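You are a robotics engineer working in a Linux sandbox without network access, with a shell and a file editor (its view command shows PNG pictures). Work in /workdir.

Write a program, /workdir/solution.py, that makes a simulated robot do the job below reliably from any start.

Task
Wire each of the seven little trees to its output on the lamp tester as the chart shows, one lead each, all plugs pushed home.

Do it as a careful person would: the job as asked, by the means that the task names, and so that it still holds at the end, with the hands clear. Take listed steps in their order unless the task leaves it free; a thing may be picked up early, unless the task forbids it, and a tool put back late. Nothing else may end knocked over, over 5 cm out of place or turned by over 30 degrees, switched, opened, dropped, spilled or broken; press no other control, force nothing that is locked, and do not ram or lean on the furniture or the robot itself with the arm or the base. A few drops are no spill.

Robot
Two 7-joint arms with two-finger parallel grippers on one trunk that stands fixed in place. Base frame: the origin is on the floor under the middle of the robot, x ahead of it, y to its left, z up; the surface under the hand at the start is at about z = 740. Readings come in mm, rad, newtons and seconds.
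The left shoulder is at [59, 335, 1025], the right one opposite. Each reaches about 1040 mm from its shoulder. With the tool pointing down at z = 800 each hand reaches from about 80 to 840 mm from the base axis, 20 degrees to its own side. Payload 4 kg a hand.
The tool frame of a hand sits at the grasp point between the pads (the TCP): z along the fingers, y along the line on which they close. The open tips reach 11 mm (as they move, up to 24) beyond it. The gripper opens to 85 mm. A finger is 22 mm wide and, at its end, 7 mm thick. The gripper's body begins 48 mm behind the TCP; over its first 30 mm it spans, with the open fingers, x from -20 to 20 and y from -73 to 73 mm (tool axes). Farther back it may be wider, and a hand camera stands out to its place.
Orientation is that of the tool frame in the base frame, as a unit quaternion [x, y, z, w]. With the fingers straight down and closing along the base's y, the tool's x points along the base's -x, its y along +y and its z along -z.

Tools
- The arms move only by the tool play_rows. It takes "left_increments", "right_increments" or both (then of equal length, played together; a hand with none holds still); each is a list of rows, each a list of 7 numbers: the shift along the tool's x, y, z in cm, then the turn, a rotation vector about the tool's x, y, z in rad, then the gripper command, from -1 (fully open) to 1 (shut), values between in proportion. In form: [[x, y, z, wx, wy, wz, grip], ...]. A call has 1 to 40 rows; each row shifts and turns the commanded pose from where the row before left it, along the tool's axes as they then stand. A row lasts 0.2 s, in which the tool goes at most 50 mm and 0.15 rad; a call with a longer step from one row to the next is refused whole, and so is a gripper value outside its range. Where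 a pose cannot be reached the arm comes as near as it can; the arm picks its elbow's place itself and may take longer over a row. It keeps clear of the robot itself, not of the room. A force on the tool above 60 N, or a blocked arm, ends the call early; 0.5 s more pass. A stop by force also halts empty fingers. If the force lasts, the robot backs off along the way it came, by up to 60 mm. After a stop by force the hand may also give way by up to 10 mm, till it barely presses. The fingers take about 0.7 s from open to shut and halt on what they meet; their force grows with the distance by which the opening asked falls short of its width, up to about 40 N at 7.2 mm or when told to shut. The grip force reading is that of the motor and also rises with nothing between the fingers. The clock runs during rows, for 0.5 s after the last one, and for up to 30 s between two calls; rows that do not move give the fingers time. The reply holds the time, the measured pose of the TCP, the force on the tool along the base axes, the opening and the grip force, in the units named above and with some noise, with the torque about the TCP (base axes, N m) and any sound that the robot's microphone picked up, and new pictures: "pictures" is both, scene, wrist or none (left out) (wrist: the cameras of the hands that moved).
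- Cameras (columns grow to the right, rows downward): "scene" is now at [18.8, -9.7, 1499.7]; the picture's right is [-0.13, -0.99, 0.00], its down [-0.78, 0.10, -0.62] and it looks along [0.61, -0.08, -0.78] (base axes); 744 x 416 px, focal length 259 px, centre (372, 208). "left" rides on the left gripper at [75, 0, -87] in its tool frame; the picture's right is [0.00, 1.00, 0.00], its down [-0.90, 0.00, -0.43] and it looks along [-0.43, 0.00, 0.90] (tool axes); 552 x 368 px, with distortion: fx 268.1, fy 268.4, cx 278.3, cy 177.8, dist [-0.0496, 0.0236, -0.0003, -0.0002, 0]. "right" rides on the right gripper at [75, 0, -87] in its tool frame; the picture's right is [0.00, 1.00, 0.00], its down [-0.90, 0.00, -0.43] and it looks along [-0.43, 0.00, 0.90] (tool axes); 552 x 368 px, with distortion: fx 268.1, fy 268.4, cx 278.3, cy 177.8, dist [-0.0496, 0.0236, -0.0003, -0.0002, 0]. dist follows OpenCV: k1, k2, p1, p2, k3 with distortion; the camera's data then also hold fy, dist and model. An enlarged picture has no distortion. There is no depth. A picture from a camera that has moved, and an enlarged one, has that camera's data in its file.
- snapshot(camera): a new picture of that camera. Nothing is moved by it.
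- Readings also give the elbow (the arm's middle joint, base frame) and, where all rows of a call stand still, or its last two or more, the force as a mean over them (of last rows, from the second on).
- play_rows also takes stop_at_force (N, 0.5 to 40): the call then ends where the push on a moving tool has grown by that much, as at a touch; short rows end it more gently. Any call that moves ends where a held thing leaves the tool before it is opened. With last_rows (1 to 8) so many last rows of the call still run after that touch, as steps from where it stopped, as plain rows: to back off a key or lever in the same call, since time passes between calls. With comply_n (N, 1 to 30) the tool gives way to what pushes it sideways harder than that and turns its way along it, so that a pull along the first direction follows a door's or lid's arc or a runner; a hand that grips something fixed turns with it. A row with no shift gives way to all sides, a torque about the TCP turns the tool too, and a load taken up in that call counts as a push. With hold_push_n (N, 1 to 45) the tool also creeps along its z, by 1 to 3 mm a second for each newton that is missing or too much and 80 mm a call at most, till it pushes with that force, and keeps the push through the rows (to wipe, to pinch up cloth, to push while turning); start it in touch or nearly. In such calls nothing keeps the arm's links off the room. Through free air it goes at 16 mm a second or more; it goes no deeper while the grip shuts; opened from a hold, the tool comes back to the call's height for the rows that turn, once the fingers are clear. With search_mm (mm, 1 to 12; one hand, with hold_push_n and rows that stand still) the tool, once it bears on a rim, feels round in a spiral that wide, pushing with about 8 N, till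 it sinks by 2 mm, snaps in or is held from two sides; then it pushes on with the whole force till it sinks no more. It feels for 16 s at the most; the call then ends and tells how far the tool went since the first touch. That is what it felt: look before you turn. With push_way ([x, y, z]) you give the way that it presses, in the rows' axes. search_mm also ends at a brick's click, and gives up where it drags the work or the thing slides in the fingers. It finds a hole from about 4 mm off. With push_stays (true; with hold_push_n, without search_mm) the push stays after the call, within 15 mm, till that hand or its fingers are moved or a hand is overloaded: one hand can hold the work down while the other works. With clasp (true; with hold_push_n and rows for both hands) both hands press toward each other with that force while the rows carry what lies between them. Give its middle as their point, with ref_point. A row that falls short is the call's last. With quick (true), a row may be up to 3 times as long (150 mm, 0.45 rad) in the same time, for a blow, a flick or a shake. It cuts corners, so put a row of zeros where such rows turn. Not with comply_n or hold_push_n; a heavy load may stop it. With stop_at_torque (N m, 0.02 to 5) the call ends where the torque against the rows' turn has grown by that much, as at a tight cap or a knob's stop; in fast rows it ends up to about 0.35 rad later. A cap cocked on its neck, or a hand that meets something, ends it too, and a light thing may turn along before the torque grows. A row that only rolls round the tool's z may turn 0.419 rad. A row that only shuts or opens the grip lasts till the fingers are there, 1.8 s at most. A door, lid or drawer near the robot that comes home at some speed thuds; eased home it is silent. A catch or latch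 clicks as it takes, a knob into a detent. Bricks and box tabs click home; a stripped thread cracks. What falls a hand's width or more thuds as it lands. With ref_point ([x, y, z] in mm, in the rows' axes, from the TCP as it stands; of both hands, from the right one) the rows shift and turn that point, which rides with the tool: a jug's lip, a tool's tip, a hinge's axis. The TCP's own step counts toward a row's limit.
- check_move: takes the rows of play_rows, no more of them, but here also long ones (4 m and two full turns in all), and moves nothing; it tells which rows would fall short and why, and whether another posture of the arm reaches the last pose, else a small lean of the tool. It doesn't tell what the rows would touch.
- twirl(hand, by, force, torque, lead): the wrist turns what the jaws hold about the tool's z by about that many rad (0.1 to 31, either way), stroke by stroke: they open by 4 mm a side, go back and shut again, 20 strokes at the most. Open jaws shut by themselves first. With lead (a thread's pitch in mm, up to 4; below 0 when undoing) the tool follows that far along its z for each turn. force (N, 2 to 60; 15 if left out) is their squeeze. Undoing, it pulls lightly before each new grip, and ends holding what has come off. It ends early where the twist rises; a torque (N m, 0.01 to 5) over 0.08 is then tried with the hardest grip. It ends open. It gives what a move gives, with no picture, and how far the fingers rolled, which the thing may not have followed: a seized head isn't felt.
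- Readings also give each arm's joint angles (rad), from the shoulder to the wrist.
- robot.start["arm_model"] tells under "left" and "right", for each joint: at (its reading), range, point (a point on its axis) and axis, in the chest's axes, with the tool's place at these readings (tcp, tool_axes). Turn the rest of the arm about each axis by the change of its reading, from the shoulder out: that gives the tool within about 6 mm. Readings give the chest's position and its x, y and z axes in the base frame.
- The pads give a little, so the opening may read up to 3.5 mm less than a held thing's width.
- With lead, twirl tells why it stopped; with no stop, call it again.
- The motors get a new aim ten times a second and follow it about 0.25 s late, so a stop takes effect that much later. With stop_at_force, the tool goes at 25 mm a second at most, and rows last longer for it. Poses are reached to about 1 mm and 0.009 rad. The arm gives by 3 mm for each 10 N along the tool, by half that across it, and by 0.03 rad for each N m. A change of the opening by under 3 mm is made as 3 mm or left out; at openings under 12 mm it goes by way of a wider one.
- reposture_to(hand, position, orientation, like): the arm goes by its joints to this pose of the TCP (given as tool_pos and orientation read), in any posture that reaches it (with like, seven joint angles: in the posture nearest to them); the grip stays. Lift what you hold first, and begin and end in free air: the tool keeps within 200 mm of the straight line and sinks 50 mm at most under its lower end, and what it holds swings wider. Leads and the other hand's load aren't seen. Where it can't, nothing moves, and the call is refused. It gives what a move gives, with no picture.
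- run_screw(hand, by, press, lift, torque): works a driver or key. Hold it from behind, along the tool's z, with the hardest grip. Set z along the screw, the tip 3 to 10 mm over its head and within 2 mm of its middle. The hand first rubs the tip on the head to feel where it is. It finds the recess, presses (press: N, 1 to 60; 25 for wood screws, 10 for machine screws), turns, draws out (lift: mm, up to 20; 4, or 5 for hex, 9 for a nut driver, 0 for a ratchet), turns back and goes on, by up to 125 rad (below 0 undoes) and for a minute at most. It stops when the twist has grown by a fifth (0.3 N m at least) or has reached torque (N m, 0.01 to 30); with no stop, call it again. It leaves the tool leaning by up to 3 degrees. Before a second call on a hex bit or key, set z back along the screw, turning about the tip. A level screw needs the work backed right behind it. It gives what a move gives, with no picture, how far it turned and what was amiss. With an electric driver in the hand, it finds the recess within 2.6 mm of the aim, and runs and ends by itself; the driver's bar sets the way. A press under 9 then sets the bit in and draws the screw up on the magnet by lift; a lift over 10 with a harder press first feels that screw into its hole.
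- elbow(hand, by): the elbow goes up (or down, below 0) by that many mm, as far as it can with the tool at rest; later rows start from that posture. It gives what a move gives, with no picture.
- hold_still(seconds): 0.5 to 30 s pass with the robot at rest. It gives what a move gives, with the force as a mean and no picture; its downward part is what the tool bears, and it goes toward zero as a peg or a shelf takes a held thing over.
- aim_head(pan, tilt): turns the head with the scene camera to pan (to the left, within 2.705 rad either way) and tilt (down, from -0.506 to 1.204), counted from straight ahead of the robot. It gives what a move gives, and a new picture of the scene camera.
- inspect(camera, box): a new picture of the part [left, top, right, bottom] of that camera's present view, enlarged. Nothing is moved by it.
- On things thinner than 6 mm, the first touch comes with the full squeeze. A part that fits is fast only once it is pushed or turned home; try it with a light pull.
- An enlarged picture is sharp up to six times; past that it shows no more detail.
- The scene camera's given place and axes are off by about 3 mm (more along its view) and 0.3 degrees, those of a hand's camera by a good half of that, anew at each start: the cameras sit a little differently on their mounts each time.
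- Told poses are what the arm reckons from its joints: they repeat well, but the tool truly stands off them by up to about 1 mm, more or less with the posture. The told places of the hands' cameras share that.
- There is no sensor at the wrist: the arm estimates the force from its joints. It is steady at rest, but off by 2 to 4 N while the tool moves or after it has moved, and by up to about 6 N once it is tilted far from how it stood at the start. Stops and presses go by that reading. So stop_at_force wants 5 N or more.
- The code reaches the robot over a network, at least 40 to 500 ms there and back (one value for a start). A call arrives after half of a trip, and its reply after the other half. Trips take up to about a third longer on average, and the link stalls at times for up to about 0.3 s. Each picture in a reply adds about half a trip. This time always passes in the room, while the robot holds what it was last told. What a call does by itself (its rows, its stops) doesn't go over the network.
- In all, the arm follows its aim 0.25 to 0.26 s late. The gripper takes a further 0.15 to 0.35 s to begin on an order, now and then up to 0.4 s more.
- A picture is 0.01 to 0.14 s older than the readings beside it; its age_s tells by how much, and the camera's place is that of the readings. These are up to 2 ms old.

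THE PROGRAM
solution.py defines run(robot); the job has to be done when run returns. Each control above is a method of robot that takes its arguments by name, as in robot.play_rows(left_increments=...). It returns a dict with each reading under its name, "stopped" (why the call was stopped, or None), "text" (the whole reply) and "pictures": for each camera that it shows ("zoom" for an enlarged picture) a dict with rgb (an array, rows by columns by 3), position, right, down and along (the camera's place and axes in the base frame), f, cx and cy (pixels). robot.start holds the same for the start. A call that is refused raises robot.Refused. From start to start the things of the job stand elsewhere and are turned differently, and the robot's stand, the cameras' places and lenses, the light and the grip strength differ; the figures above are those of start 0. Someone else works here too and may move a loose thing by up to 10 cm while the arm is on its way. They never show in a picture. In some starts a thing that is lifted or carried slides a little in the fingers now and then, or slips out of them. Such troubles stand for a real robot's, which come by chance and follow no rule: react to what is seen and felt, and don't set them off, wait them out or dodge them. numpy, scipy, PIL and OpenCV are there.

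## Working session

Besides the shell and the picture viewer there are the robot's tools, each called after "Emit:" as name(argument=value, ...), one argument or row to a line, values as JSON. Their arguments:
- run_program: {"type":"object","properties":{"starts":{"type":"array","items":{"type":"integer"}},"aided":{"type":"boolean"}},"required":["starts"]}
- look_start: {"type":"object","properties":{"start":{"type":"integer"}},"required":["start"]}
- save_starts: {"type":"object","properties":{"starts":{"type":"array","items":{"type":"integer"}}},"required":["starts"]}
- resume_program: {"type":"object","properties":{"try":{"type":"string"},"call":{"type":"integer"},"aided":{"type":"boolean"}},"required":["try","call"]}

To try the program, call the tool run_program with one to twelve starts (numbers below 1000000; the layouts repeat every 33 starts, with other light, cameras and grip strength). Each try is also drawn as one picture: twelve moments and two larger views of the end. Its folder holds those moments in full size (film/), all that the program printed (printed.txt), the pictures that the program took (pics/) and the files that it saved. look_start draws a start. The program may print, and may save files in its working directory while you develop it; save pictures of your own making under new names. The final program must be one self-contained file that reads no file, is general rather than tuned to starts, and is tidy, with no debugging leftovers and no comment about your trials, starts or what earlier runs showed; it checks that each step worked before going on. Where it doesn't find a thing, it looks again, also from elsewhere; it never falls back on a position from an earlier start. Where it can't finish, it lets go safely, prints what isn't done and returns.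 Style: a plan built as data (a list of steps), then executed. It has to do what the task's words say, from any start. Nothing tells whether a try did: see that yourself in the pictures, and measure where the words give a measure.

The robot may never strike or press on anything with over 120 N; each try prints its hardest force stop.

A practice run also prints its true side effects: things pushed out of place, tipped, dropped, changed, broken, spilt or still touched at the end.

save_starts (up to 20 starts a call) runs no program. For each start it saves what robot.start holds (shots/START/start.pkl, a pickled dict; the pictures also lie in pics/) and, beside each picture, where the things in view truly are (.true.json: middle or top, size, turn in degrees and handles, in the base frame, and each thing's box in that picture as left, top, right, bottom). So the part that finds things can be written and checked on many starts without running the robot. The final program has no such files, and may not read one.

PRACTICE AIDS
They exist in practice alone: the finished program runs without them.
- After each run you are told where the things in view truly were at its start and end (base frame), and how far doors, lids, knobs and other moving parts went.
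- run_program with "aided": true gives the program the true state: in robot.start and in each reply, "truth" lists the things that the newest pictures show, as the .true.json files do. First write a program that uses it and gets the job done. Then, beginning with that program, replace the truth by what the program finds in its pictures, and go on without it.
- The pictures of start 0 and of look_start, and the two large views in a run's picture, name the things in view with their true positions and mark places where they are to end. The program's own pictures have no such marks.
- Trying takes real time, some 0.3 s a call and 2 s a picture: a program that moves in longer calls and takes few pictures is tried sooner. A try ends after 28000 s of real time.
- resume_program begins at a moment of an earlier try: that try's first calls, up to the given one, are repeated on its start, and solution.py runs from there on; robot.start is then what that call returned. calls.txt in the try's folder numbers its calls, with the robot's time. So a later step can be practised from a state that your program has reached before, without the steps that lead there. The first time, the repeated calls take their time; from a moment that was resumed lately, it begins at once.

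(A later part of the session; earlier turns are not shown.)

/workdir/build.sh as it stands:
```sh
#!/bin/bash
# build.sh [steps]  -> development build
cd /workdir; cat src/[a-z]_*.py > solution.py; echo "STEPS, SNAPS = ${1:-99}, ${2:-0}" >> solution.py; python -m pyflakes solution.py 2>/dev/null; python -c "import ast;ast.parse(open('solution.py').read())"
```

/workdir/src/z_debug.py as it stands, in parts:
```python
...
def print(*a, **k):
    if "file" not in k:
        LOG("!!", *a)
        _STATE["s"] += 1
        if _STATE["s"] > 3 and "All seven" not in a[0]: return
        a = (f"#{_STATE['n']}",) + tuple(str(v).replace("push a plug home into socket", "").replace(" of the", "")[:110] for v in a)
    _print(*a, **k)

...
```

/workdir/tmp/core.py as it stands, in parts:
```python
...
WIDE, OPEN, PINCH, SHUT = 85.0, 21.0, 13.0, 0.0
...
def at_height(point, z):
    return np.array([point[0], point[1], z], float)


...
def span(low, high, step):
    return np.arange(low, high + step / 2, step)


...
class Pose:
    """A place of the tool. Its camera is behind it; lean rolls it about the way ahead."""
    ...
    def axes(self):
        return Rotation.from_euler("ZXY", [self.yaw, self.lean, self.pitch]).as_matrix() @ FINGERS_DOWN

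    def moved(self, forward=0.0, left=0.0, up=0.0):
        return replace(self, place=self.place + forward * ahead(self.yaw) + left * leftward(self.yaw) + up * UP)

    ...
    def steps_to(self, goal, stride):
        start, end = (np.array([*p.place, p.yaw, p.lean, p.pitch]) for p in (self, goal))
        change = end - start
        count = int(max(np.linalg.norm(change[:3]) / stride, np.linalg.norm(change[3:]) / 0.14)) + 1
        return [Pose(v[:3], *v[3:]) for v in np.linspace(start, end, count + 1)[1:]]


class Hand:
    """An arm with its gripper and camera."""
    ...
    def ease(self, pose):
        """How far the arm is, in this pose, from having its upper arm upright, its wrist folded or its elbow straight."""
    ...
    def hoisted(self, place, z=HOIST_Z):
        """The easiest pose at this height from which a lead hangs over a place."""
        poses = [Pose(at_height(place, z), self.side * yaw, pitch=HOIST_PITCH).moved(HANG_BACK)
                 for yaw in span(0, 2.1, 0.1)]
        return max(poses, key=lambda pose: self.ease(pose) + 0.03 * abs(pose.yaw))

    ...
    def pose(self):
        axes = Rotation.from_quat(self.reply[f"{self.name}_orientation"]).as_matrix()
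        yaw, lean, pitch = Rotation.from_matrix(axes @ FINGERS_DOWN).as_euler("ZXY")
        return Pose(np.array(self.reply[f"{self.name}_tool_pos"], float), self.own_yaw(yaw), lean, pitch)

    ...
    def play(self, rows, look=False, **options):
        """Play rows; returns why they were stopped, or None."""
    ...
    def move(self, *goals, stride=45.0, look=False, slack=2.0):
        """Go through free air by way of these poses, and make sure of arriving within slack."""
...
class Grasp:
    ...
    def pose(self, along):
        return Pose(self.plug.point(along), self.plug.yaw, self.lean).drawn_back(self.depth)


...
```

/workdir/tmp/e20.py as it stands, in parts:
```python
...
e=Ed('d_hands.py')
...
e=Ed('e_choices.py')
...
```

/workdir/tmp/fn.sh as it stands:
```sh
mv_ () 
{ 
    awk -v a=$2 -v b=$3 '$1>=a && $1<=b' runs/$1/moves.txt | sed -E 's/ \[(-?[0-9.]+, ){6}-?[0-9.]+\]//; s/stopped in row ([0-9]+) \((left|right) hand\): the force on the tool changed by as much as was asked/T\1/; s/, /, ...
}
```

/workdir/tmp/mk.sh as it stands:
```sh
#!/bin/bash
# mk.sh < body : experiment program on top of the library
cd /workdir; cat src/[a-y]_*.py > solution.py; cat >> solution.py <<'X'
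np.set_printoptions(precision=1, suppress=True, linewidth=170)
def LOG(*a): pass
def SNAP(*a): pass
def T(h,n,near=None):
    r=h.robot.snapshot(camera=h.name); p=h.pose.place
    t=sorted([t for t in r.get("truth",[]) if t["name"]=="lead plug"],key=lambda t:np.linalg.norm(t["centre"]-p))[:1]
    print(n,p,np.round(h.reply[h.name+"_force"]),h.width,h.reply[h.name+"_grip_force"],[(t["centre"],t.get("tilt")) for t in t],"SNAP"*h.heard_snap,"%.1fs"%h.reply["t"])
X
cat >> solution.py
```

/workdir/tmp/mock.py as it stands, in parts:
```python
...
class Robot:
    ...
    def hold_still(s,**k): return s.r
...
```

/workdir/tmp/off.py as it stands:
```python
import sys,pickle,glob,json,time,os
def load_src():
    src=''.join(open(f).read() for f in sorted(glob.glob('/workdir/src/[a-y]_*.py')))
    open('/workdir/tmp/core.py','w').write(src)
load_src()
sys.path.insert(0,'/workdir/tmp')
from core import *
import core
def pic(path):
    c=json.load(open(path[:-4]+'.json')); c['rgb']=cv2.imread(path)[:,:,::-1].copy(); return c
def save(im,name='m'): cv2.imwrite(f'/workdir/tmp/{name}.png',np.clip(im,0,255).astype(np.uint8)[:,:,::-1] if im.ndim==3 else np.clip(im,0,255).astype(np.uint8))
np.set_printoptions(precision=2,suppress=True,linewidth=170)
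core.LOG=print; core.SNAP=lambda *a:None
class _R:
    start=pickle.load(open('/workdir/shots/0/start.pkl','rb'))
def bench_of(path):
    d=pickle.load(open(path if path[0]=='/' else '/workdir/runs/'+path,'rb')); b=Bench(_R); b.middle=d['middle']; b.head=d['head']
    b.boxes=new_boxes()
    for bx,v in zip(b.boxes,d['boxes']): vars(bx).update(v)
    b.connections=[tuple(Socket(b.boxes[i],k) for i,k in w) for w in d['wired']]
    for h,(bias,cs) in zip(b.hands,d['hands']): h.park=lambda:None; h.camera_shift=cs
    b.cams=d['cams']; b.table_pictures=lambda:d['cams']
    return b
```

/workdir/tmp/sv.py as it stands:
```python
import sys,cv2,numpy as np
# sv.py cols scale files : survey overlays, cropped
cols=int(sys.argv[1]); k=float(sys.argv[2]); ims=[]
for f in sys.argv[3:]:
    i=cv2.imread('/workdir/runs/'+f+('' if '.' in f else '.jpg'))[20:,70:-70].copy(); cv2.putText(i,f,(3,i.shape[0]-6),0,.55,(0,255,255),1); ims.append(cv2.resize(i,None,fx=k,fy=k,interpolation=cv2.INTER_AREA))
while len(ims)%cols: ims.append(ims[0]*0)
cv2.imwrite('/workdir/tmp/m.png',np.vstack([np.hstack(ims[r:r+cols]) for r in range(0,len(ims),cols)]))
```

View /workdir/tmp/m.png

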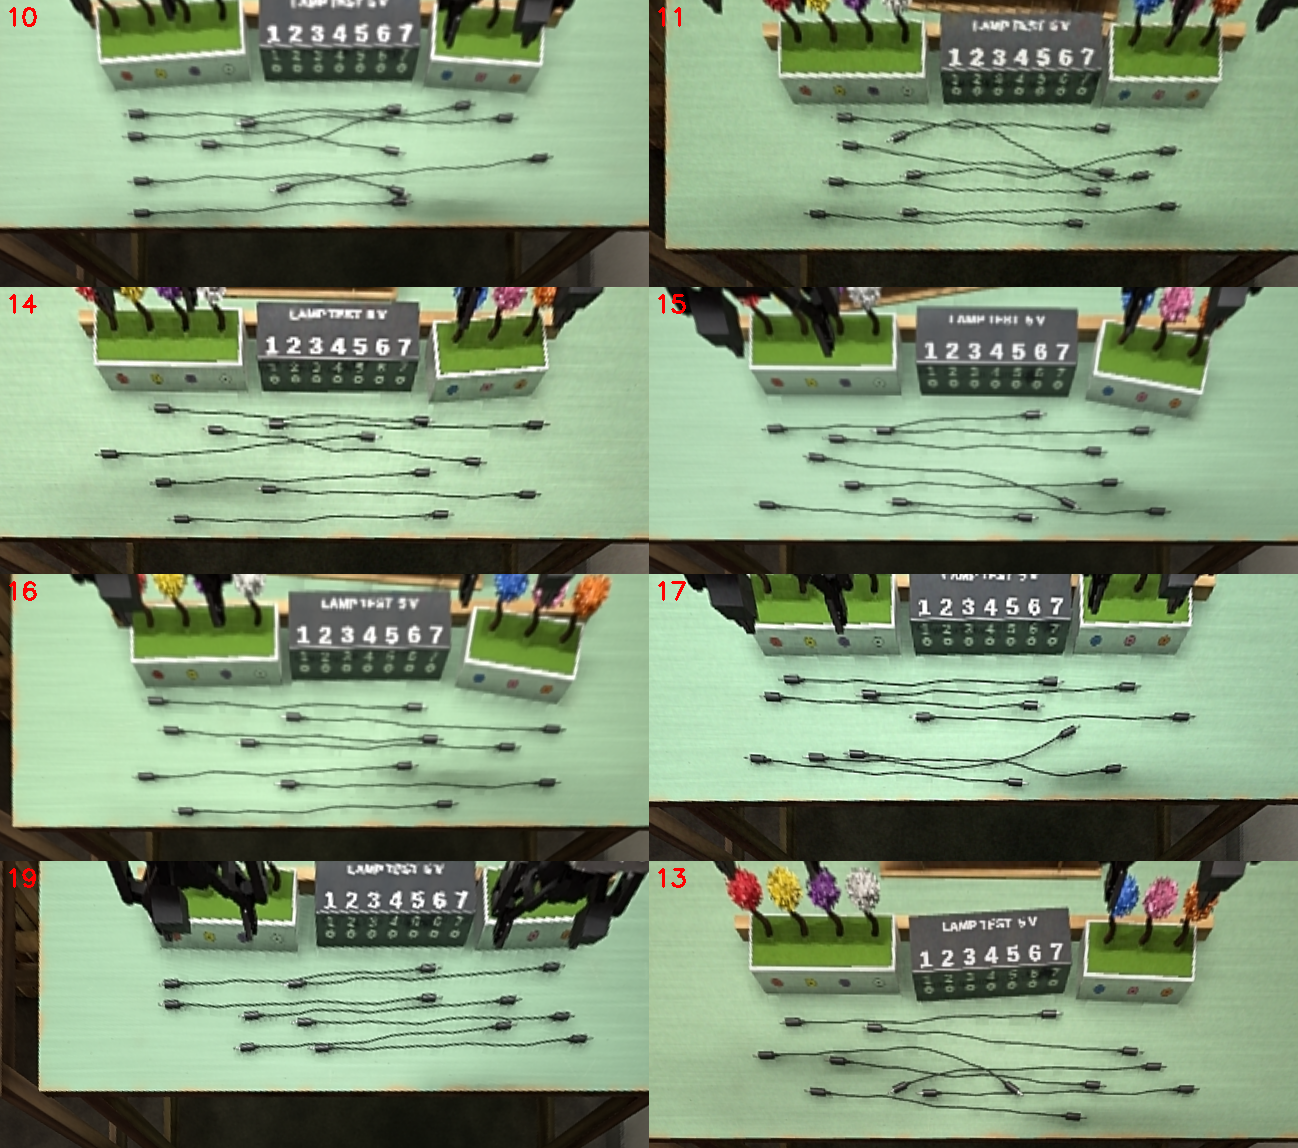

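```bash
cd /workdir; grep -n "^14[1-6] " runs/019_start9/calls.txt; tmp/mk.sh <<'E'
def run(robot):
    h=Hand(robot,"left"); h.opening=SHUT
    def look():
        r=robot.snapshot(camera="scene")
        print("%.1f"%h.reply["t"],h.pose.place,round(h.pose.yaw,2))
    look()
    h.reply=robot.hold_still(seconds=2)
    look()
E
```

```text
141:141 393.6 s play_rows
142:142 397.7 s play_rows
143:143 402.3 s play_rows
144:144 403.9 s play_rows
145:145 405.8 s play_rows
146:146 413.2 s play_rows
```

Emit:
resume_program(
  try="runs/019_start9",
  call=143,
)

```text
start 9: the program ran to its end; ended at 405 s after 3 calls; force stops 0; side effects: lamp lead b is still touched; lamp lead a does not stay where it was left; picture: runs/023_start9/film.png
truly, at the start (base frame, mm): test lead middle [432.0, 42.0, 743.0]; lead plug middle [440.0, 286.0, 747.0], turned 178.0 degrees; lead plug middle [427.0, -202.0, 747.0], turned -1.0 degrees; test lead middle [436.0, -148.0, 743.0]; lead plug middle [443.0, 96.0, 747.0], turned -179.0 degrees; lead plug middle [430.0, -392.0, 747.0], turned -1.0 degrees; test lead middle [551.0, -30.0, 743.0]; lead plug middle [559.0, 214.0, 747.0], turned -2.0 degrees; lead plug middle [541.0, -274.0, 747.0], turned 177.0 degrees; test lead middle [508.0, -113.0, 743.0]; lead plug middle [510.0, 131.0, 747.0], turned 0.0 degrees; lead plug middle [504.0, -357.0, 747.0], turned 179.0 degrees; test lead middle [535.0, 83.0, 742.0]; lead plug middle [540.0, 327.0, 747.0], turned 178.0 degrees; lead plug middle [532.0, -161.0, 747.0], turned 0.0 degrees; test lead middle [585.0, -179.0, 743.0]
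truly, at the end (base frame, mm): test lead middle [433.0, 43.0, 742.0]; lead plug middle [439.0, 287.0, 747.0], turned 4.0 degrees; lead plug middle [426.0, -201.0, 747.0], turned 167.0 degrees; test lead middle [436.0, -148.0, 742.0]; lead plug middle [442.0, 96.0, 747.0], turned 83.0 degrees; lead plug middle [429.0, -392.0, 747.0], turned 6.0 degrees; test lead middle [538.0, 91.0, 755.0]; lead plug middle [637.0, -74.0, 770.0], turned -89.0 degrees; lead plug middle [637.0, 249.0, 770.0], turned 93.0 degrees; test lead middle [509.0, -112.0, 742.0]; lead plug middle [513.0, 132.0, 747.0], turned 179.0 degrees; lead plug middle [505.0, -356.0, 747.0], turned 1.0 degrees; test lead middle [526.0, -8.0, 752.0]; lead plug middle [637.0, -150.0, 770.0], turned -89.0 degrees; lead plug middle [637.0, 125.0, 770.0], turned 92.0 degrees; test lead middle [404.0, 47.0, 700.0]
402.3 [580.8   1.1 817.6] 0.01
405.1 [580.8   1.1 817.7] 0.01
```

```bash
cd /workdir; ./build.sh; ls runs/023*/pics runs/023*/film
```

```text
runs/023_start9/film:
00_391s.png
01_391s.png
02_402s.png
03_402s.png
04_402s.png
05_402s.png
06_405s.png
07_405s.png
08_405s.png
09_405s.png
10_405s.png
11_405s.png

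runs/023_start9/pics:
180_scene.json
180_scene.png
182_scene.json
182_scene.png
```

```bash
cd /workdir; python - <<'E'
import cv2,glob,numpy as np
fs=sorted(glob.glob('runs/023_start9/pics/*.png'))
ims=[cv2.resize(cv2.imread(f)[170:370,170:450],None,fx=2.3,fy=2.3,interpolation=cv2.INTER_CUBIC) for f in fs]
cv2.imwrite('tmp/m.png',np.hstack(ims))
E
```

```text
(no output)
```

View /workdir/tmp/m.png

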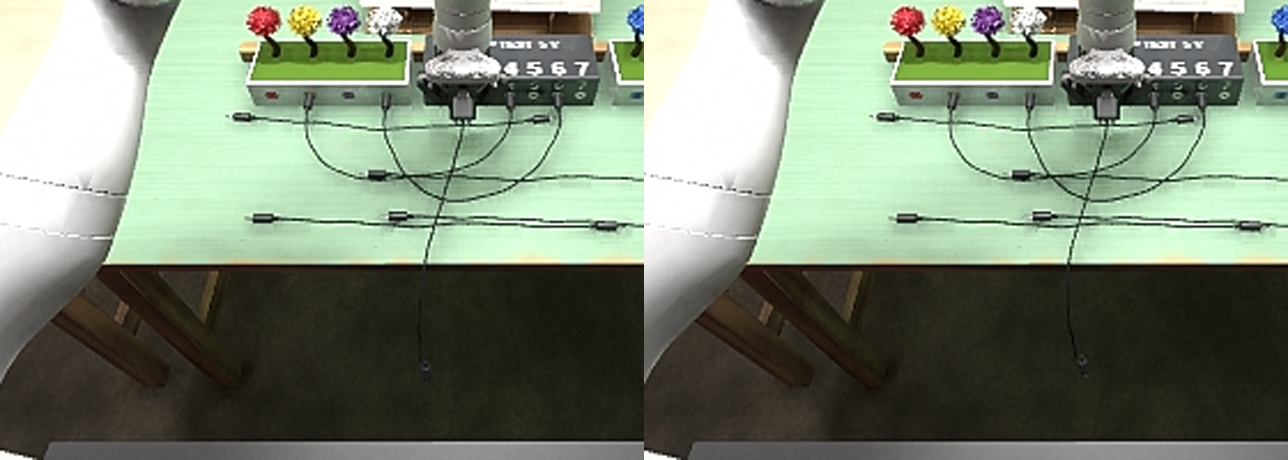

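```bash
cd /workdir; tmp/mk.sh <<'E'
def run(robot):
    h=Hand(robot,"left"); h.opening=SHUT
    def look():
        r=robot.snapshot(camera="scene")
    look()
    rows=h.rows([Pose(np.array([581.2,1.3,818]),0.)],28,0)
    for k in range(0,len(rows),4):
        h.play(rows[k:k+4]); look()
    print(len(rows))
E
cat > tmp/pp.py <<'E'
import cv2,glob,numpy as np,sys
# pp.py run cols scale [x0 y0 x1 y1] : scene snapshots of a run
fs=sorted(glob.glob('/workdir/runs/'+sys.argv[1]+'*/pics/*scene.png')); cols=int(sys.argv[2]); k=float(sys.argv[3])
x0,y0,x1,y1=[int(v) for v in sys.argv[4:8]] or (170,150,450,330)
ims=[cv2.resize(cv2.imread(f)[y0:y1,x0:x1],None,fx=k,fy=k,interpolation=cv2.INTER_CUBIC) for f in fs]
while len(ims)%cols: ims.append(ims[0]*0)
cv2.imwrite('/workdir/tmp/m.png',np.vstack([np.hstack(ims[r:r+cols]) for r in range(0,len(ims),cols)]))
E
```

```text
(no output)
```

Emit:
resume_program(
  try="runs/019_start9",
  call=142,
)

```text
start 9: the program ran to its end; ended at 405 s after 9 calls; force stops 0; side effects: lamp lead b is still touched; picture: runs/024_start9/film.png
truly, at the start (base frame, mm): test lead middle [432.0, 42.0, 743.0]; lead plug middle [440.0, 286.0, 747.0], turned 178.0 degrees; lead plug middle [427.0, -202.0, 747.0], turned -1.0 degrees; test lead middle [436.0, -148.0, 743.0]; lead plug middle [443.0, 96.0, 747.0], turned -179.0 degrees; lead plug middle [430.0, -392.0, 747.0], turned -1.0 degrees; test lead middle [551.0, -30.0, 743.0]; lead plug middle [559.0, 214.0, 747.0], turned -2.0 degrees; lead plug middle [541.0, -274.0, 747.0], turned 177.0 degrees; test lead middle [508.0, -113.0, 743.0]; lead plug middle [510.0, 131.0, 747.0], turned 0.0 degrees; lead plug middle [504.0, -357.0, 747.0], turned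 179.0 degrees; test lead middle [535.0, 83.0, 742.0]; lead plug middle [540.0, 327.0, 747.0], turned 178.0 degrees; lead plug middle [532.0, -161.0, 747.0], turned 0.0 degrees; test lead middle [585.0, -179.0, 743.0]
truly, at the end (base frame, mm): test lead middle [433.0, 43.0, 742.0]; lead plug middle [439.0, 287.0, 747.0], turned 4.0 degrees; lead plug middle [426.0, -201.0, 747.0], turned 167.0 degrees; test lead middle [436.0, -148.0, 742.0]; lead plug middle [442.0, 96.0, 747.0], turned 83.0 degrees; lead plug middle [429.0, -392.0, 747.0], turned 6.0 degrees; test lead middle [538.0, 91.0, 755.0]; lead plug middle [637.0, -74.0, 770.0], turned -89.0 degrees; lead plug middle [637.0, 249.0, 770.0], turned 93.0 degrees; test lead middle [509.0, -112.0, 742.0]; lead plug middle [513.0, 132.0, 747.0], turned 179.0 degrees; lead plug middle [505.0, -356.0, 747.0], turned 1.0 degrees; test lead middle [526.0, -8.0, 752.0]; lead plug middle [637.0, -150.0, 770.0], turned -89.0 degrees; lead plug middle [637.0, 125.0, 770.0], turned 92.0 degrees; test lead middle [422.0, 66.0, 704.0]
16
```

```bash
cd /workdir; ./build.sh; python tmp/pp.py 024 3 1.5
```

```text
(no output)
```

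View /workdir/tmp/m.png

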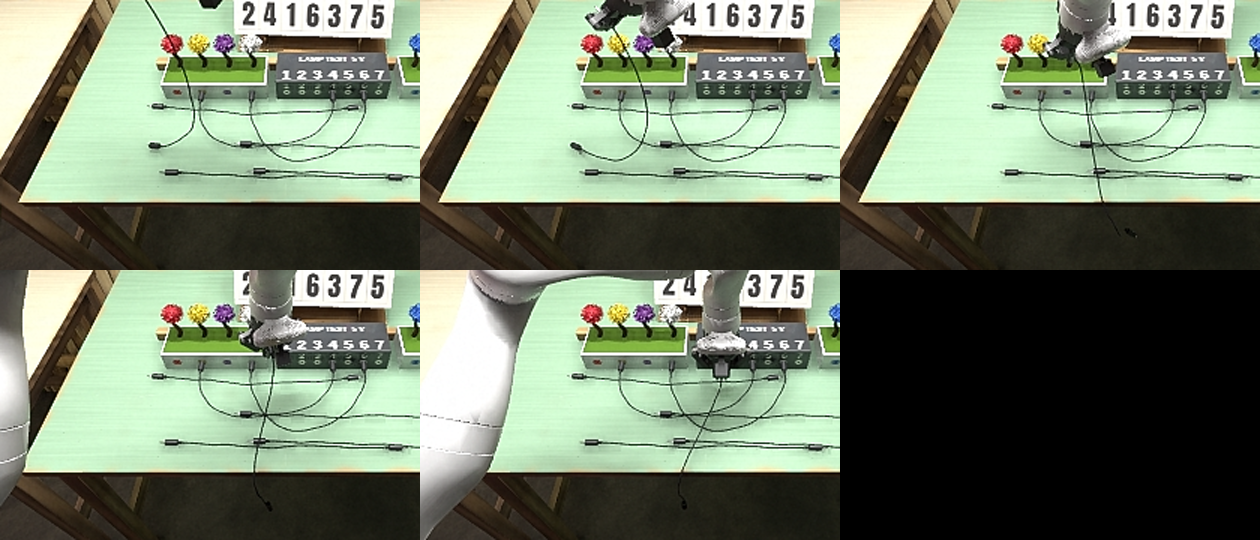

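```bash
cd /workdir; python - <<'E'
import sys; sys.path.insert(0,'tmp')
from off import *
h=Hand(_R if False else type('R',(),{'start':pickle.load(open('shots/0/start.pkl','rb'))}),'left')
for z in (1270,1230,1170,1080):
  print('z',z)
  for x in (410,480,560):
    row=[]
    for y in (100,250,380,480):
        best=[]
        for pitch in (-0.9,-0.6,-0.3):
            ok=[yaw for yaw in span(-0.3,2.1,0.1) if h.ease(Pose(np.array([x,y,z*1.]),yaw,0,pitch).moved(15))>0]
            best.append('%4.1f'%min(ok) if ok else '   -')
        row.append('/'.join(best))
    print(x,' | '.join(row))
m=pickle.load(open('shots/0/start.pkl','rb'))['arm_model']['left']
print([ (j['range']) for j in m['joints']] if 'joints' in m else m)
E
awk '$1>=139 && $1<=144' runs/019_start9/moves.txt | cut -c1-140
```

```text
z 1270
410  0.5/ 0.4/-0.3 |  1.0/ 1.1/ 0.9 |  1.4/ 1.5/ 1.3 |  1.6/ 1.6/ 1.2
480  0.3/ 0.0/-0.3 |  0.8/ 0.7/-0.3 |  1.2/ 1.0/-0.3 |  1.3/ 1.1/-0.3
560  0.0/-0.3/   - |  0.5/-0.3/-0.3 |  0.8/-0.3/-0.3 |  0.9/-0.3/-0.3
z 1230
410  0.5/ 0.4/-0.3 |  1.0/ 1.1/ 1.1 |  1.4/ 1.5/ 1.5 |  1.6/ 1.6/ 1.5
480  0.3/ 0.1/-0.3 |  0.8/ 0.8/-0.3 |  1.2/ 1.1/-0.3 |  1.3/ 1.2/-0.3
560  0.0/-0.3/-0.3 |  0.5/ 0.1/-0.3 |  0.8/-0.3/-0.3 |  0.9/-0.3/-0.3
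z 1170
410  0.4/ 0.4/-0.1 |  1.0/ 1.1/ 1.2 |  1.4/ 1.5/ 1.7 |  1.6/ 1.6/ 1.6
480  0.3/ 0.1/-0.3 |  0.8/ 0.8/ 0.1 |  1.1/ 1.1/ 0.6 |  1.3/ 1.2/-0.3
560 -0.1/-0.3/-0.3 |  0.5/ 0.1/-0.3 |  0.8/-0.3/-0.3 | -0.3/-0.3/-0.3
z 1080
410  0.2/ 0.3/-0.3 |  0.8/ 1.0/ 1.1 |  1.2/ 1.4/ 1.6 |  1.4/ 1.5/ 1.5
480  0.1/-0.1/-0.3 |  0.6/ 0.6/-0.3 |  0.9/ 1.0/-0.3 |  1.1/ 1.1/-0.3
560 -0.3/-0.3/-0.3 |  0.2/-0.3/-0.3 |  0.5/-0.3/-0.3 | -0.3/-0.3/-0.3
{'at': [-0.12514, 0.50353, -0.67666, 1.44461, 0.3187, 1.30516, 2.56755], 'range': [[-3.05433, 3.05433], [-2.19911, 2.19911], [-3.05433, 3.05433], [0.03491, 2.53073], [-3.05433, 3.05433], [-2.04204, 2.04204], [-3.05433, 3.05433]], 'point': [[60.0, 330.0, -128.4], [59.3, 335.3, 0.0], [159.2, 354.3, 184.3], [257.1, 361.6, 370.5], [423.1, 247.0, 317.6], [508.8, 191.3, 289.8], [508.7, 191.3, 122.3]], 'axis': [[0.0, 0.0, -1.0], [-0.1248, 0.9922, 0.0], [0.4787, 0.0602, 0.8759], [0.4468, 0.8421, -0.3021], [0.81, -0.5242, -0.2629], [0.5433, 0.8395, 0.0002], [-0.0002, 0.0004, -1.0]], 'slides': [False, False, False, False, False, False, False], 'tcp': [508.7, 191.3, -19.7], 'tool_axes': [[-1.0, 0.0003, 0.0002], [0.0003, 1.0, 0.0004], [-0.0002, 0.0004, -1.0]]}
139 372.6 l 7 [522.3, 391.6, 818.5] [0.4, -1.7, 0.3] 13.5 [-0.5, 0.7, -0.5, 1.7, 0.5, 0.8, 1.4] 
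140 391.4 l 33 [525.3, 407.6, 1269.3] [1.5, 0.7, 2.3] 13.5 [0.1, 0.4, -0.4, 1.1, 1.0, 1.9, 1.5] 
141 393.6 l 8 [488.6, 479.1, 1270.3] [2.5, 0.9, 3.8] 13.5 [-0.0, 0.3, -0.3, 1.1, 1.0, 1.9, 1.5] 
142 397.7 l 17 [536.9, 252.5, 1169.7] [0.6, 1.3, 2.5] 13.5 [0.4, 0.5, -0.5, 1.2, 1.0, 1.9, 1.2] 
143 402.3 l 20 [581.2, 1.3, 817.9] [0.7, 0.6, -0.3] 13.5 [0.2, 1.1, -0.9, 1.1, 0.8, 1.3, 2.1] 
144 403.9 l 5 [581.2, 1.2, 787.7] [-0.7, -2.1, 0.4] 13.5 [0.2, 1.1, -0.9, 1.1, 0.8, 1.2, 2.1] 
```

```bash
cd /workdir; cat > tmp/land.txt <<'E'
def run(robot):
    h=Hand(robot,"left"); h.opening=SHUT
    P=lambda x,y,z,yaw,pitch: Pose(np.array([x,y,z],float),yaw,0.,pitch)
    def look(n):
        robot.snapshot(camera="scene")
        if n: print(n,"%.0f"%h.reply["t"],h.pose.place)
    F=P(581,1,818,0,0); top=P(488,479,1270,1.6,-0.9)
    def go(n,S,*way):
        h.move(S,stride=14,slack=10); look(0)
        for w in way: h.move(*w[1:],stride=w[0],slack=10); look(0)
        h.move(P(604,1,788,0,0),stride=12,slack=10); look(n)
        h.move(P(560,100,1050,0.4,-0.5),P(540,250,1270,1.0,-0.9),stride=18,slack=10)
    T=P(537,252,1170,1.2,-0.9)
    go("arc",top,(18,T),(28,P(565,65,1035,0.2,-0.9),F))
    go("flat",P(580,464,1230,0,-0.35),(18,P(600,250,1130,0,-0.35)),(28,P(600,80,1000,0,-0.35),F))
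    go("half",P(550,470,1260,0.3,-0.55),(18,P(580,250,1150,0,-0.55)),(28,P(590,70,1015,0,-0.55),F))
    go("ctl",top,(18,T),(28,F))
E
tmp/mk.sh < tmp/land.txt
```

```text
(no output)
```

Emit:
resume_program(
  try="runs/019_start9",
  call=141,
)

```text
start 9: the program ran to its end; ended at 480 s after 36 calls; force stops 0; side effects: lamp lead b is still touched; picture: runs/025_start9/film.png
truly, at the start (base frame, mm): test lead middle [432.0, 42.0, 743.0]; lead plug middle [440.0, 286.0, 747.0], turned 178.0 degrees; lead plug middle [427.0, -202.0, 747.0], turned -1.0 degrees; test lead middle [436.0, -148.0, 743.0]; lead plug middle [443.0, 96.0, 747.0], turned -179.0 degrees; lead plug middle [430.0, -392.0, 747.0], turned -1.0 degrees; test lead middle [551.0, -30.0, 743.0]; lead plug middle [559.0, 214.0, 747.0], turned -2.0 degrees; lead plug middle [541.0, -274.0, 747.0], turned 177.0 degrees; test lead middle [508.0, -113.0, 743.0]; lead plug middle [510.0, 131.0, 747.0], turned 0.0 degrees; lead plug middle [504.0, -357.0, 747.0], turned 179.0 degrees; test lead middle [535.0, 83.0, 742.0]; lead plug middle [540.0, 327.0, 747.0], turned 178.0 degrees; lead plug middle [532.0, -161.0, 747.0], turned 0.0 degrees; test lead middle [585.0, -179.0, 743.0]
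truly, at the end (base frame, mm): test lead middle [436.0, 42.0, 742.0]; lead plug middle [441.0, 285.0, 747.0], turned -174.0 degrees; lead plug middle [426.0, -201.0, 747.0], turned 9.0 degrees; test lead middle [435.0, -148.0, 743.0]; lead plug middle [442.0, 96.0, 747.0], turned -3.0 degrees; lead plug middle [428.0, -392.0, 747.0], turned 175.0 degrees; test lead middle [538.0, 89.0, 755.0]; lead plug middle [637.0, -74.0, 770.0], turned -89.0 degrees; lead plug middle [637.0, 249.0, 770.0], turned 93.0 degrees; test lead middle [509.0, -112.0, 742.0]; lead plug middle [514.0, 132.0, 747.0], turned 178.0 degrees; lead plug middle [506.0, -356.0, 747.0], turned 1.0 degrees; test lead middle [526.0, -9.0, 752.0]; lead plug middle [637.0, -150.0, 770.0], turned -89.0 degrees; lead plug middle [637.0, 125.0, 770.0], turned 92.0 degrees; test lead middle [541.0, 252.0, 1029.0]
arc 406 [604.1   1.2 788.9]
flat 428 [603.9   0.8 788.3]
half 450 [604.2   1.4 788.4]
ctl 473 [603.7   1.1 787.9]
```

```bash
cd /workdir; ./build.sh; python tmp/pp.py 025 4 1.2
```

```text
(no output)
```

View /workdir/tmp/m.png

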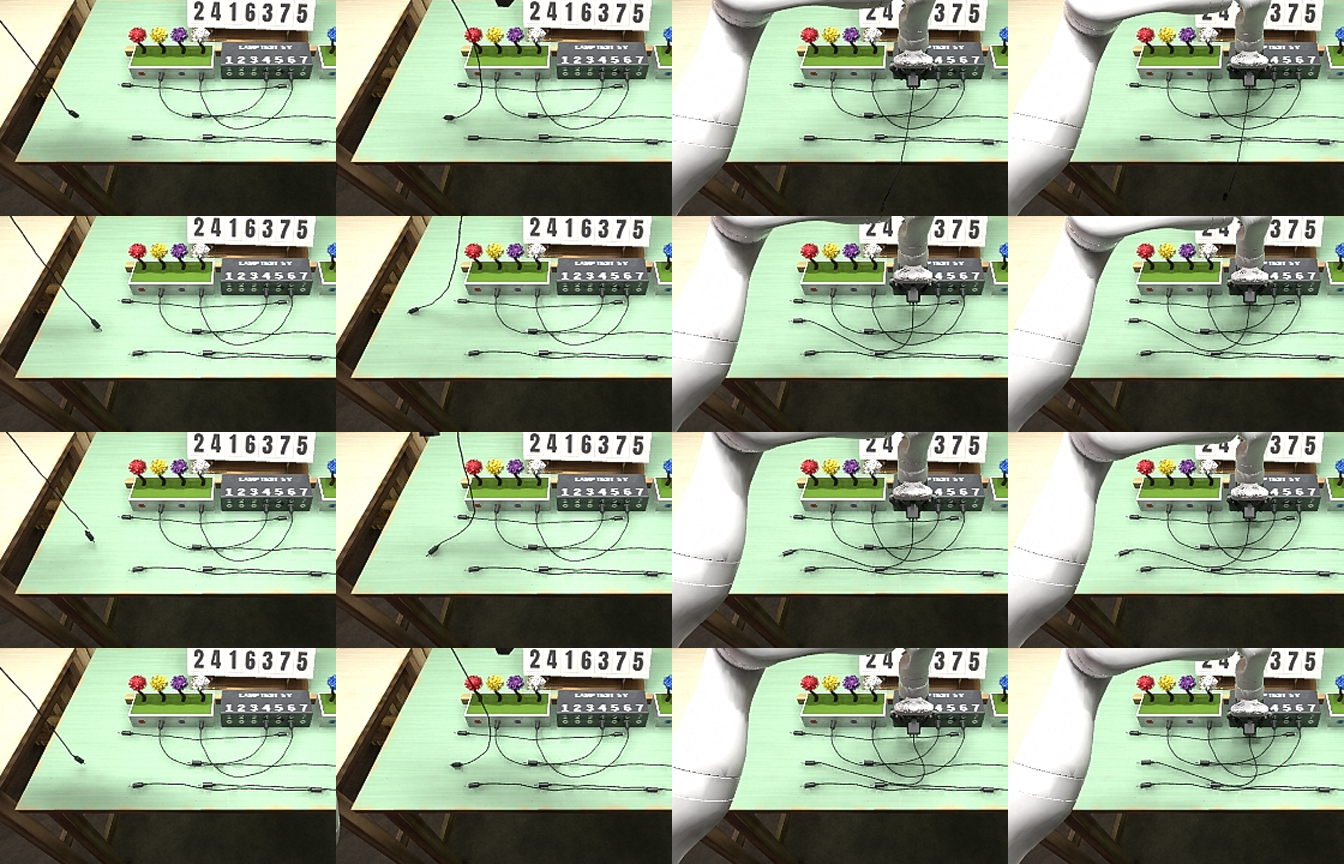

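```bash
cd /workdir; python - <<'E'
import sys; sys.path.insert(0,'tmp')
from off import *
fs=sorted(glob.glob('runs/025_start9/pics/*scene.png'))
for k,(u,v),y in ((0,(74,114),464),(4,(96,324-216),464),(8,(90,537-432),466),(12,(79,760-648),464)):
    c=pic(fs[k]); u=170+u/1.2; v=150+v/1.2
    d=np.array(c['along'])+np.array(c['right'])*(u-c['cx'])/c['f']+np.array(c['down'])*(v-c['cy'])/c['f']; e=np.array(c['position'])
    print(k,e+d*(y-e[1])/d[1])
for k,(u,v) in ((1,(450-336,118)),(5,(414-336,311-216)),(9,(433-336,550-432)),(13,(457-336,765-648)),(7,(1134-1008,320-216)),(11,(1127-1008,552-432)),(15,(1148-1008,763-648))):
    c=pic(fs[k]); u=170+u/1.2; v=150+v/1.2
    d=np.array(c['along'])+np.array(c['right'])*(u-c['cx'])/c['f']+np.array(c['down'])*(v-c['cy'])/c['f']; e=np.array(c['position'])
    print('table',k,e+d*(747-e[2])/d[2])
h=Hand(type('R',(),{'start':pickle.load(open('shots/0/start.pkl','rb'))}),'left')
print(Pose(np.zeros(3),0,-0.5).axes[:,2])
for z in (1240,1130,1000):
  print('z',z)
  for x in (440,480,560,640):
    print(x,' | '.join(' '.join('%5.2f'%h.ease(Pose(np.array([x,y,z*1.]),0,-lean,-0.3)) for lean in (0,0.2,0.4,0.6)) for y in (0,120,250,380,510)))
E
```

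```text
0 [499.17 464.   775.8 ]
4 [585.09 464.   678.93]
8 [572.33 466.   713.88]
12 [518.05 464.   757.23]
table 1 [504.46 363.95 747.  ]
table 5 [585.83 494.33 747.  ]
table 9 [504.53 412.25 747.  ]
table 13 [507.77 344.91 747.  ]
table 7 [552.66 341.67 747.  ]
table 11 [497.68 348.03 747.  ]
table 15 [514.38 292.25 747.  ]
[ 0.   -0.48 -0.88]
z 1240
440  0.22  0.14  0.04 -0.05 |  0.05 -0.04 -0.10 -0.14 | -0.10 -0.13 -0.14 -0.13 | -0.12 -0.09 -0.04  0.01 | -0.01  0.07  0.16  0.09
480  0.13  0.22  0.12  0.04 |  0.13  0.05 -0.01 -0.05 | -0.00 -0.03 -0.04 -0.03 | -0.02  0.00  0.04  0.09 |  0.08  0.15  0.19  0.10
560 -0.08  0.07  0.23  0.22 |  0.15  0.25  0.19  0.15 |  0.20  0.17  0.16  0.16 |  0.18  0.20  0.24  0.28 |  0.21  0.14  0.10  0.06
640 -0.31 -0.18 -0.03  0.14 | -0.10 -0.00  0.11  0.24 |  0.04  0.08  0.14  0.22 |  0.05  0.04  0.05  0.08 | -0.04 -0.11 -0.15 -0.17
z 1130
440  0.21  0.11  0.02 -0.03 |  0.01 -0.06 -0.11 -0.13 | -0.13 -0.15 -0.15 -0.11 | -0.15 -0.11 -0.05  0.02 | -0.04  0.04  0.13  0.23
480  0.28  0.18  0.10  0.05 |  0.09  0.02 -0.02 -0.04 | -0.04 -0.06 -0.05 -0.02 | -0.05 -0.02  0.03  0.10 |  0.04  0.12  0.20  0.30
560  0.28  0.34  0.27  0.22 |  0.26  0.20  0.16  0.15 |  0.15  0.13  0.14  0.16 |  0.13  0.16  0.21  0.26 |  0.22  0.28  0.36  0.37
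640  0.02  0.16  0.32  0.41 |  0.26  0.36  0.36  0.34 |  0.35  0.33  0.33  0.35 |  0.34  0.36  0.40  0.41 |  0.32  0.24  0.18  0.14
z 1000
440  0.27  0.18  0.13  0.11 |  0.09  0.03  0.00  0.02 | -0.04 -0.06 -0.03  0.04 | -0.06 -0.02  0.06  0.16 |  0.04  0.12  0.23  0.34
480  0.33  0.25  0.20  0.18 |  0.16  0.11  0.09  0.10 |  0.05  0.03  0.06  0.12 |  0.03  0.07  0.13  0.22 |  0.12  0.19  0.29  0.39
560  0.47  0.39  0.34  0.33 |  0.32  0.27  0.25  0.27 |  0.22  0.21  0.23  0.28 |  0.20  0.23  0.29  0.37 |  0.28  0.34  0.42  0.52
640  0.34  0.49  0.50  0.48 |  0.48  0.44  0.42  0.43 |  0.39  0.38  0.40  0.44 |  0.38  0.41  0.45  0.52 |  0.45  0.50  0.50  0.42
```

```bash
cd /workdir; python tmp/sv.py 2 0.62 019_start18/sv036 019_start18/sv158 019_start18/sv186 019_start8/sv036 019_start8/sv055 019_start9/sv175 019_start12/sv351 019_start12/sv378
```

```text
(no output)
```

View /workdir/tmp/m.png

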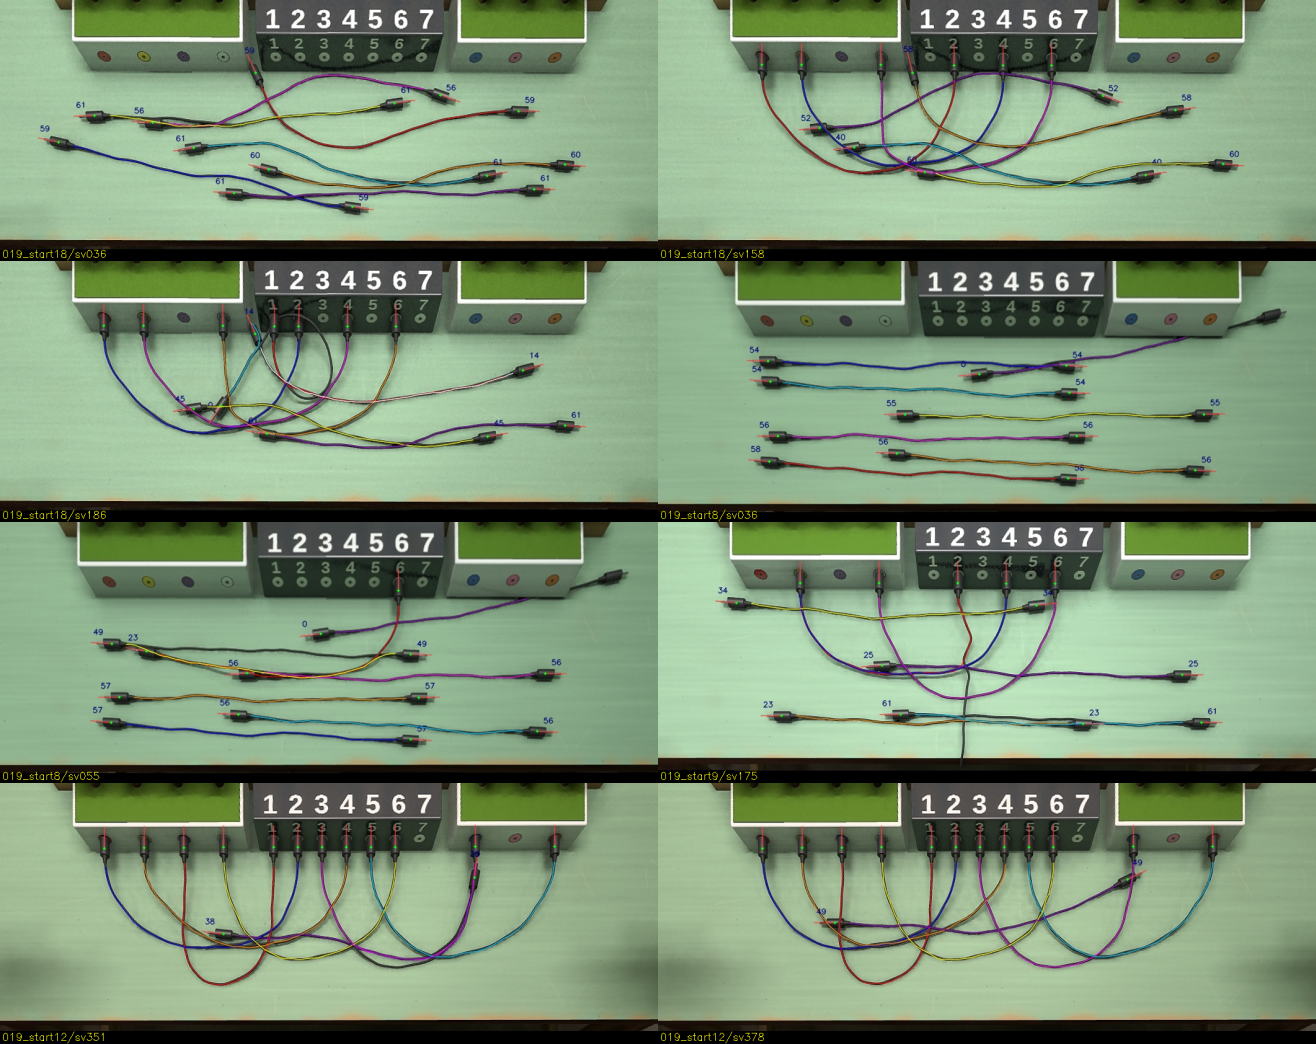

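```bash
cd /workdir; python - <<'E'
import sys; sys.path.insert(0,'tmp')
from off import *
h=Hand(type('R',(),{'start':pickle.load(open('shots/0/start.pkl','rb'))}),'left')
def dang(place,z=1270):
    return max([Pose(at_height(place,z),0.,pitch=p).moved(75+65*p) for p in span(-0.7,0,0.05)],key=h.ease)
me=lambda a,b:min(h.ease(p) for p in a.steps_to(b,20))
for face in (550,620,700):
  print('face',face)
  for ly in (300,500):
    td=np.array([face-140.,ly,0]); ov=dang(td); tr=dang(td+[30,-230,0],1150); F=Pose(np.array([face-65.,ly-460,818]),0)
    print('  land',ly,'over %.2f p%.2f'%(h.ease(ov),ov.pitch),'trail %.2f p%.2f'%(me(ov,tr),tr.pitch),'carry %.2f'%me(tr,F))
  ov=dang(np.array([face-140.,450,0]))
  for d in (50,150,250):
    row=[]
    for y in (0,150,300,450):
        S=Pose(np.array([face-d,y,818.]),1.57); t=dang(S.place); o=h.hoisted(S.place)
        row.append('%5.2f %5.2f (%5.2f %5.2f)'%(me(S,t),me(t,ov),me(S,o),me(o,ov)))
    print('  depth',d,' | '.join(row))
E
```

```text
face 550
  land 300 over 0.12 p-0.15 trail 0.12 p-0.15 carry 0.29
  land 500 over 0.16 p-0.20 trail 0.14 p0.00 carry 0.26
  depth 50  0.24  0.01 ( 0.29 -0.07) |  0.20  0.10 ( 0.23 -0.09) |  0.16  0.13 ( 0.20 -0.09) |  0.14  0.13 ( 0.20 -0.06)
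  depth 150  0.22 -0.01 ( 0.22 -0.16) |  0.11  0.08 ( 0.10 -0.19) |  0.01  0.09 ( 0.05 -0.20) |  0.04  0.13 ( 0.02 -0.16)
  depth 250  0.15 -0.05 ( 0.15 -0.26) | -0.04  0.02 (-0.01 -0.31) | -0.15 -0.01 (-0.14 -0.32) | -0.11  0.04 (-0.17 -0.25)
face 620
  land 300 over 0.20 p-0.25 trail 0.19 p-0.30 carry 0.06
  land 500 over 0.18 p-0.35 trail 0.18 p-0.10 carry 0.35
  depth 50  0.17  0.08 ( 0.18  0.01) |  0.23  0.13 ( 0.29  0.01) |  0.22  0.18 ( 0.29  0.01) |  0.19  0.19 ( 0.32  0.04)
  depth 150  0.23  0.04 ( 0.27 -0.07) |  0.17  0.10 ( 0.18 -0.09) |  0.12  0.16 ( 0.14 -0.09) |  0.14  0.19 ( 0.16 -0.06)
  depth 250  0.20 -0.01 ( 0.20 -0.18) |  0.07  0.08 ( 0.06 -0.21) | -0.03  0.07 (-0.01 -0.20) | -0.00  0.12 (-0.02 -0.15)
face 700
  land 300 over 0.20 p-0.45 trail 0.20 p-0.50 carry -0.23
  land 500 over 0.23 p-0.50 trail 0.22 p-0.30 carry 0.32
  depth 50 -0.09  0.03 (-0.05  0.12) |  0.26  0.19 ( 0.22  0.12) |  0.23  0.22 ( 0.30  0.12) |  0.26  0.22 ( 0.30  0.14)
  depth 150  0.23  0.09 ( 0.21  0.03) |  0.23  0.16 ( 0.32  0.03) |  0.21  0.21 ( 0.25  0.03) |  0.19  0.22 ( 0.28  0.06)
  depth 250  0.23  0.04 ( 0.26 -0.06) |  0.16  0.13 ( 0.16 -0.07) |  0.10  0.17 ( 0.11 -0.06) |  0.12  0.18 ( 0.11 -0.04)
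```

```bash
cd /workdir; grep -n -A12 "def push" runs/016_start0/solution.py; grep -n -A32 "def plug_in" runs/016_start0/solution.py; tail -32 runs/018_start4/solution.py; cat runs/018_start4/printed.txt | cut -c1-200; . tmp/fn.sh; mv_ 016_start0 44 56 220
```

```text
761:    def push(self, force, **options):
762-        """Push straight ahead with this force."""
763-        self.play(self.rows([], 0, rest=10), hold_push_n=force, push_way=[-1, 0, 0], **options)
764-
765-    def park(self):
766-        """Rise along the fingers, clear of the trees, go out of the head camera's view and unwind the arm."""
767-        pose = self.pose
768-        if np.linalg.norm(pose.place - self.home.place) > 10:
769-            if pose.place[2] < TREE_TOP + 30:
770-                out = pose.drawn_back(max(0.0, HOVER_Z - pose.place[2]))
771-                self.move(out, replace(out, place=at_height(out.place - [40, 0, 0], TREE_TOP + 45)), slack=15)
772-            self.move(self.home, slack=15)
773-        posture = np.array(self.reply[f"{self.name}_joint angles"])
1228:    def plug_in(self, hand, socket):
1229-        """Push the plug in this hand home into a socket, and let go of it."""
1230-        yaw, lean = socket.box.yaw, plan_lean(hand, socket, socket.box.filled)
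1231-        guess = self.head_error.corrected(socket.place)
1232-        self.carry(hand, seated_pose(guess, yaw, lean, hand.depth).moved(-42))
1233-        centre_camera(hand)
1234-        place = find_socket(hand, socket, guess)
1235-        self.head_error.learn(socket.place, place)
1236-        home = seated_pose(place, yaw, lean, hand.depth)
1237-        hand.move(home.moved(-30), home.moved(BODY_END - PIN_END - 4), stride=8)
1238-        hand.heard_snap = False
1239-        hand.push(30, search_mm=5)
1240-        LOG("push", hand.heard_snap, local(hand.pose.place, home.place, yaw), hand.pose.place[2] - home.place[2], "lean", lean, "cam", hand.camera_shift)
1241-        if not hand.heard_snap:
1242-            hand.feel(hand.pose.moved(25), force=36, stride=1.5)
1243-            LOG("push 2", hand.heard_snap, local(hand.pose.place, home.place, yaw), hand.pose.place[2] - home.place[2])
1244-        if not hand.heard_snap and local(hand.pose.place, home.place, yaw)[0] < -11:
1245-            hand.move(hand.pose.moved(-30), stride=8)
1246-            raise Mishap(f"the pin did not find {socket}")
1247-        self.leave_in(hand, socket)
1248-
1249-    def leave_in(self, hand, socket):
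1250-        hand.set_opening(OPEN)
1251-        socket.box.filled.add(socket.index)
1252-        if hand.heard_snap:
1253-            socket.box.snapped.add(socket.index)
1254-
1255-    def tug(self, plug, far_end=False):
1256-        """Pull a lead a little way by its cord, to bring an end of it out into the open."""
1257-        choice = choose_tug(self.scene, self.hands, plug, far_end)
1258-        if choice is None:
1259-            raise Mishap("the cord cannot be pinched anywhere")
1260-        hand, start, end = choice
    mirrored = np.ascontiguousarray(image[:, 20:-20][:, ::-1])
    hand.camera_shift -= (cv2.matchTemplate(image, mirrored, cv2.TM_CCOEFF_NORMED).argmax() - 20) * step / 2


def find_socket(hand, socket, guess):
    """Where near guess the hand's camera sees this socket, by the empty rings of its box."""
    box = socket.box
    view = View.upright([hand.camera], guess, box.yaw, 24, 95, 0.5)
    rings = ring_map(view)
    empty = np.array([box.socket(k) - socket.place for k in range(box.count)
                      if k not in box.filled and abs(k - socket.index) * box.pitch < 80])
    shifts = grid(span(-14, 14, 0.5), span(-10, 10, 0.25)) @ np.array([ahead(box.yaw), leftward(box.yaw)])
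    scores = ring_scores(view, rings, guess + shifts[:, None] + empty).clip(0)
    best = (scores ** 2).sum(1).argmax()
    LOG("rings", scores[best], shifts[best])
    if scores[best].max() < 0.27:
        raise Mishap(f"{socket} is not where it was")
    return guess + shifts[best]


def LOG(*a): pass
def run(robot):
    h=Hand(robot,"left"); h.opening=SHUT
    def T(n):
        r=robot.snapshot(camera="scene")
        print(n,h.pose.place,h.reply["left_force"],[(t["centre"],t["tilt"]) for t in r["truth"] if t["name"]=="lead plug" and t["centre"][2]>760],h.heard_snap)
    T("after search")
    h.feel(h.pose.moved(20),force=25,stride=1.5); T("feel25")
    h.feel(h.pose.moved(20),force=36,stride=1.5); T("feel36")
    h.set_opening(OPEN); T("open"); h.set_opening(SHUT); T("shut")
    h.feel(h.pose.moved(20),force=30,stride=1.5); T("feel30")
    h.set_opening(OPEN); T("open")
after search [ 530.9 -104.3  789.3] [-2.6, -0.8, 0.1] [([535.0, -104.0, 771.0], 88)] False
feel25 [ 531.1 -105.2  789.1] [-1.3, 1.0, 1.0] [([535.0, -104.0, 771.0], 88)] False
feel36 [ 531.1 -106.2  789. ] [-2.9, -0.3, 1.3] [([535.0, -106.0, 770.0], 89)] False
open [ 531.  -104.3  789.4] [-1.7, -0.3, 1.2] [([535.0, -106.0, 770.0], 89)] False
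shut [ 531.  -105.6  789.2] [0.0, -2.5, -0.2] [([535.0, -105.0, 770.0], 89)] False
feel30 [ 531.1 -106.5  789.1] [-3.5, -1.9, 0.7] [([535.0, -106.0, 770.0], 89)] False
open [ 531.1 -104.9  789.4] [-2.4, -0.9, 1.0] [([535.0, -106.0, 770.0], 89)] False
44 112.7 l 33 [571.8,256.1,1270.3] [2.0,-0.5,-3.2] 13.6 
45 115.2 l 8 [556.7,328.9,1269.5] [1.0,0.0,-1.1] 13.6 
46 119.3 l 17 [599.5,96.6,1169.7] [1.9,-0.4,-3.3] 13.6 
47 124.1 l 20 [640.5,-144.1,818.9] [-0.3,-0.3,-0.9] 13.6 
48 125.9 l 5 [640.4,-144.5,784.8] [1.0,-0.3,-0.2] 13.6 
49 127.8 l 5 [660.4,-143.2,785.5] [0.3,-0.5,-0.5] 13.6 
50 132.4 l 10 [681.3,-144.0,784.8] [-2.1,0.9,-0.3] 13.6 stopped in row 10 (left hand): it sank and bears again,or is held from two sides the left tool went since the first touch: [5.6,0.0,-0.1] heard: snap
51 134.0 l 2 [681.5,-144.0,784.5] [-1.4,-0.7,0.1] 21.2 
52 136.2 l 7 [641.4,-108.2,950.0] [0.8,-1.2,-0.3] 21.2 
53 140.4 l 17 [393.6,479.9,992.2] [-0.4,-0.2,-1.7] 21.2 
56 145.2 l 13 [597.4,238.8,848.4] [-0.7,-0.3,0.3] 21.2 
```

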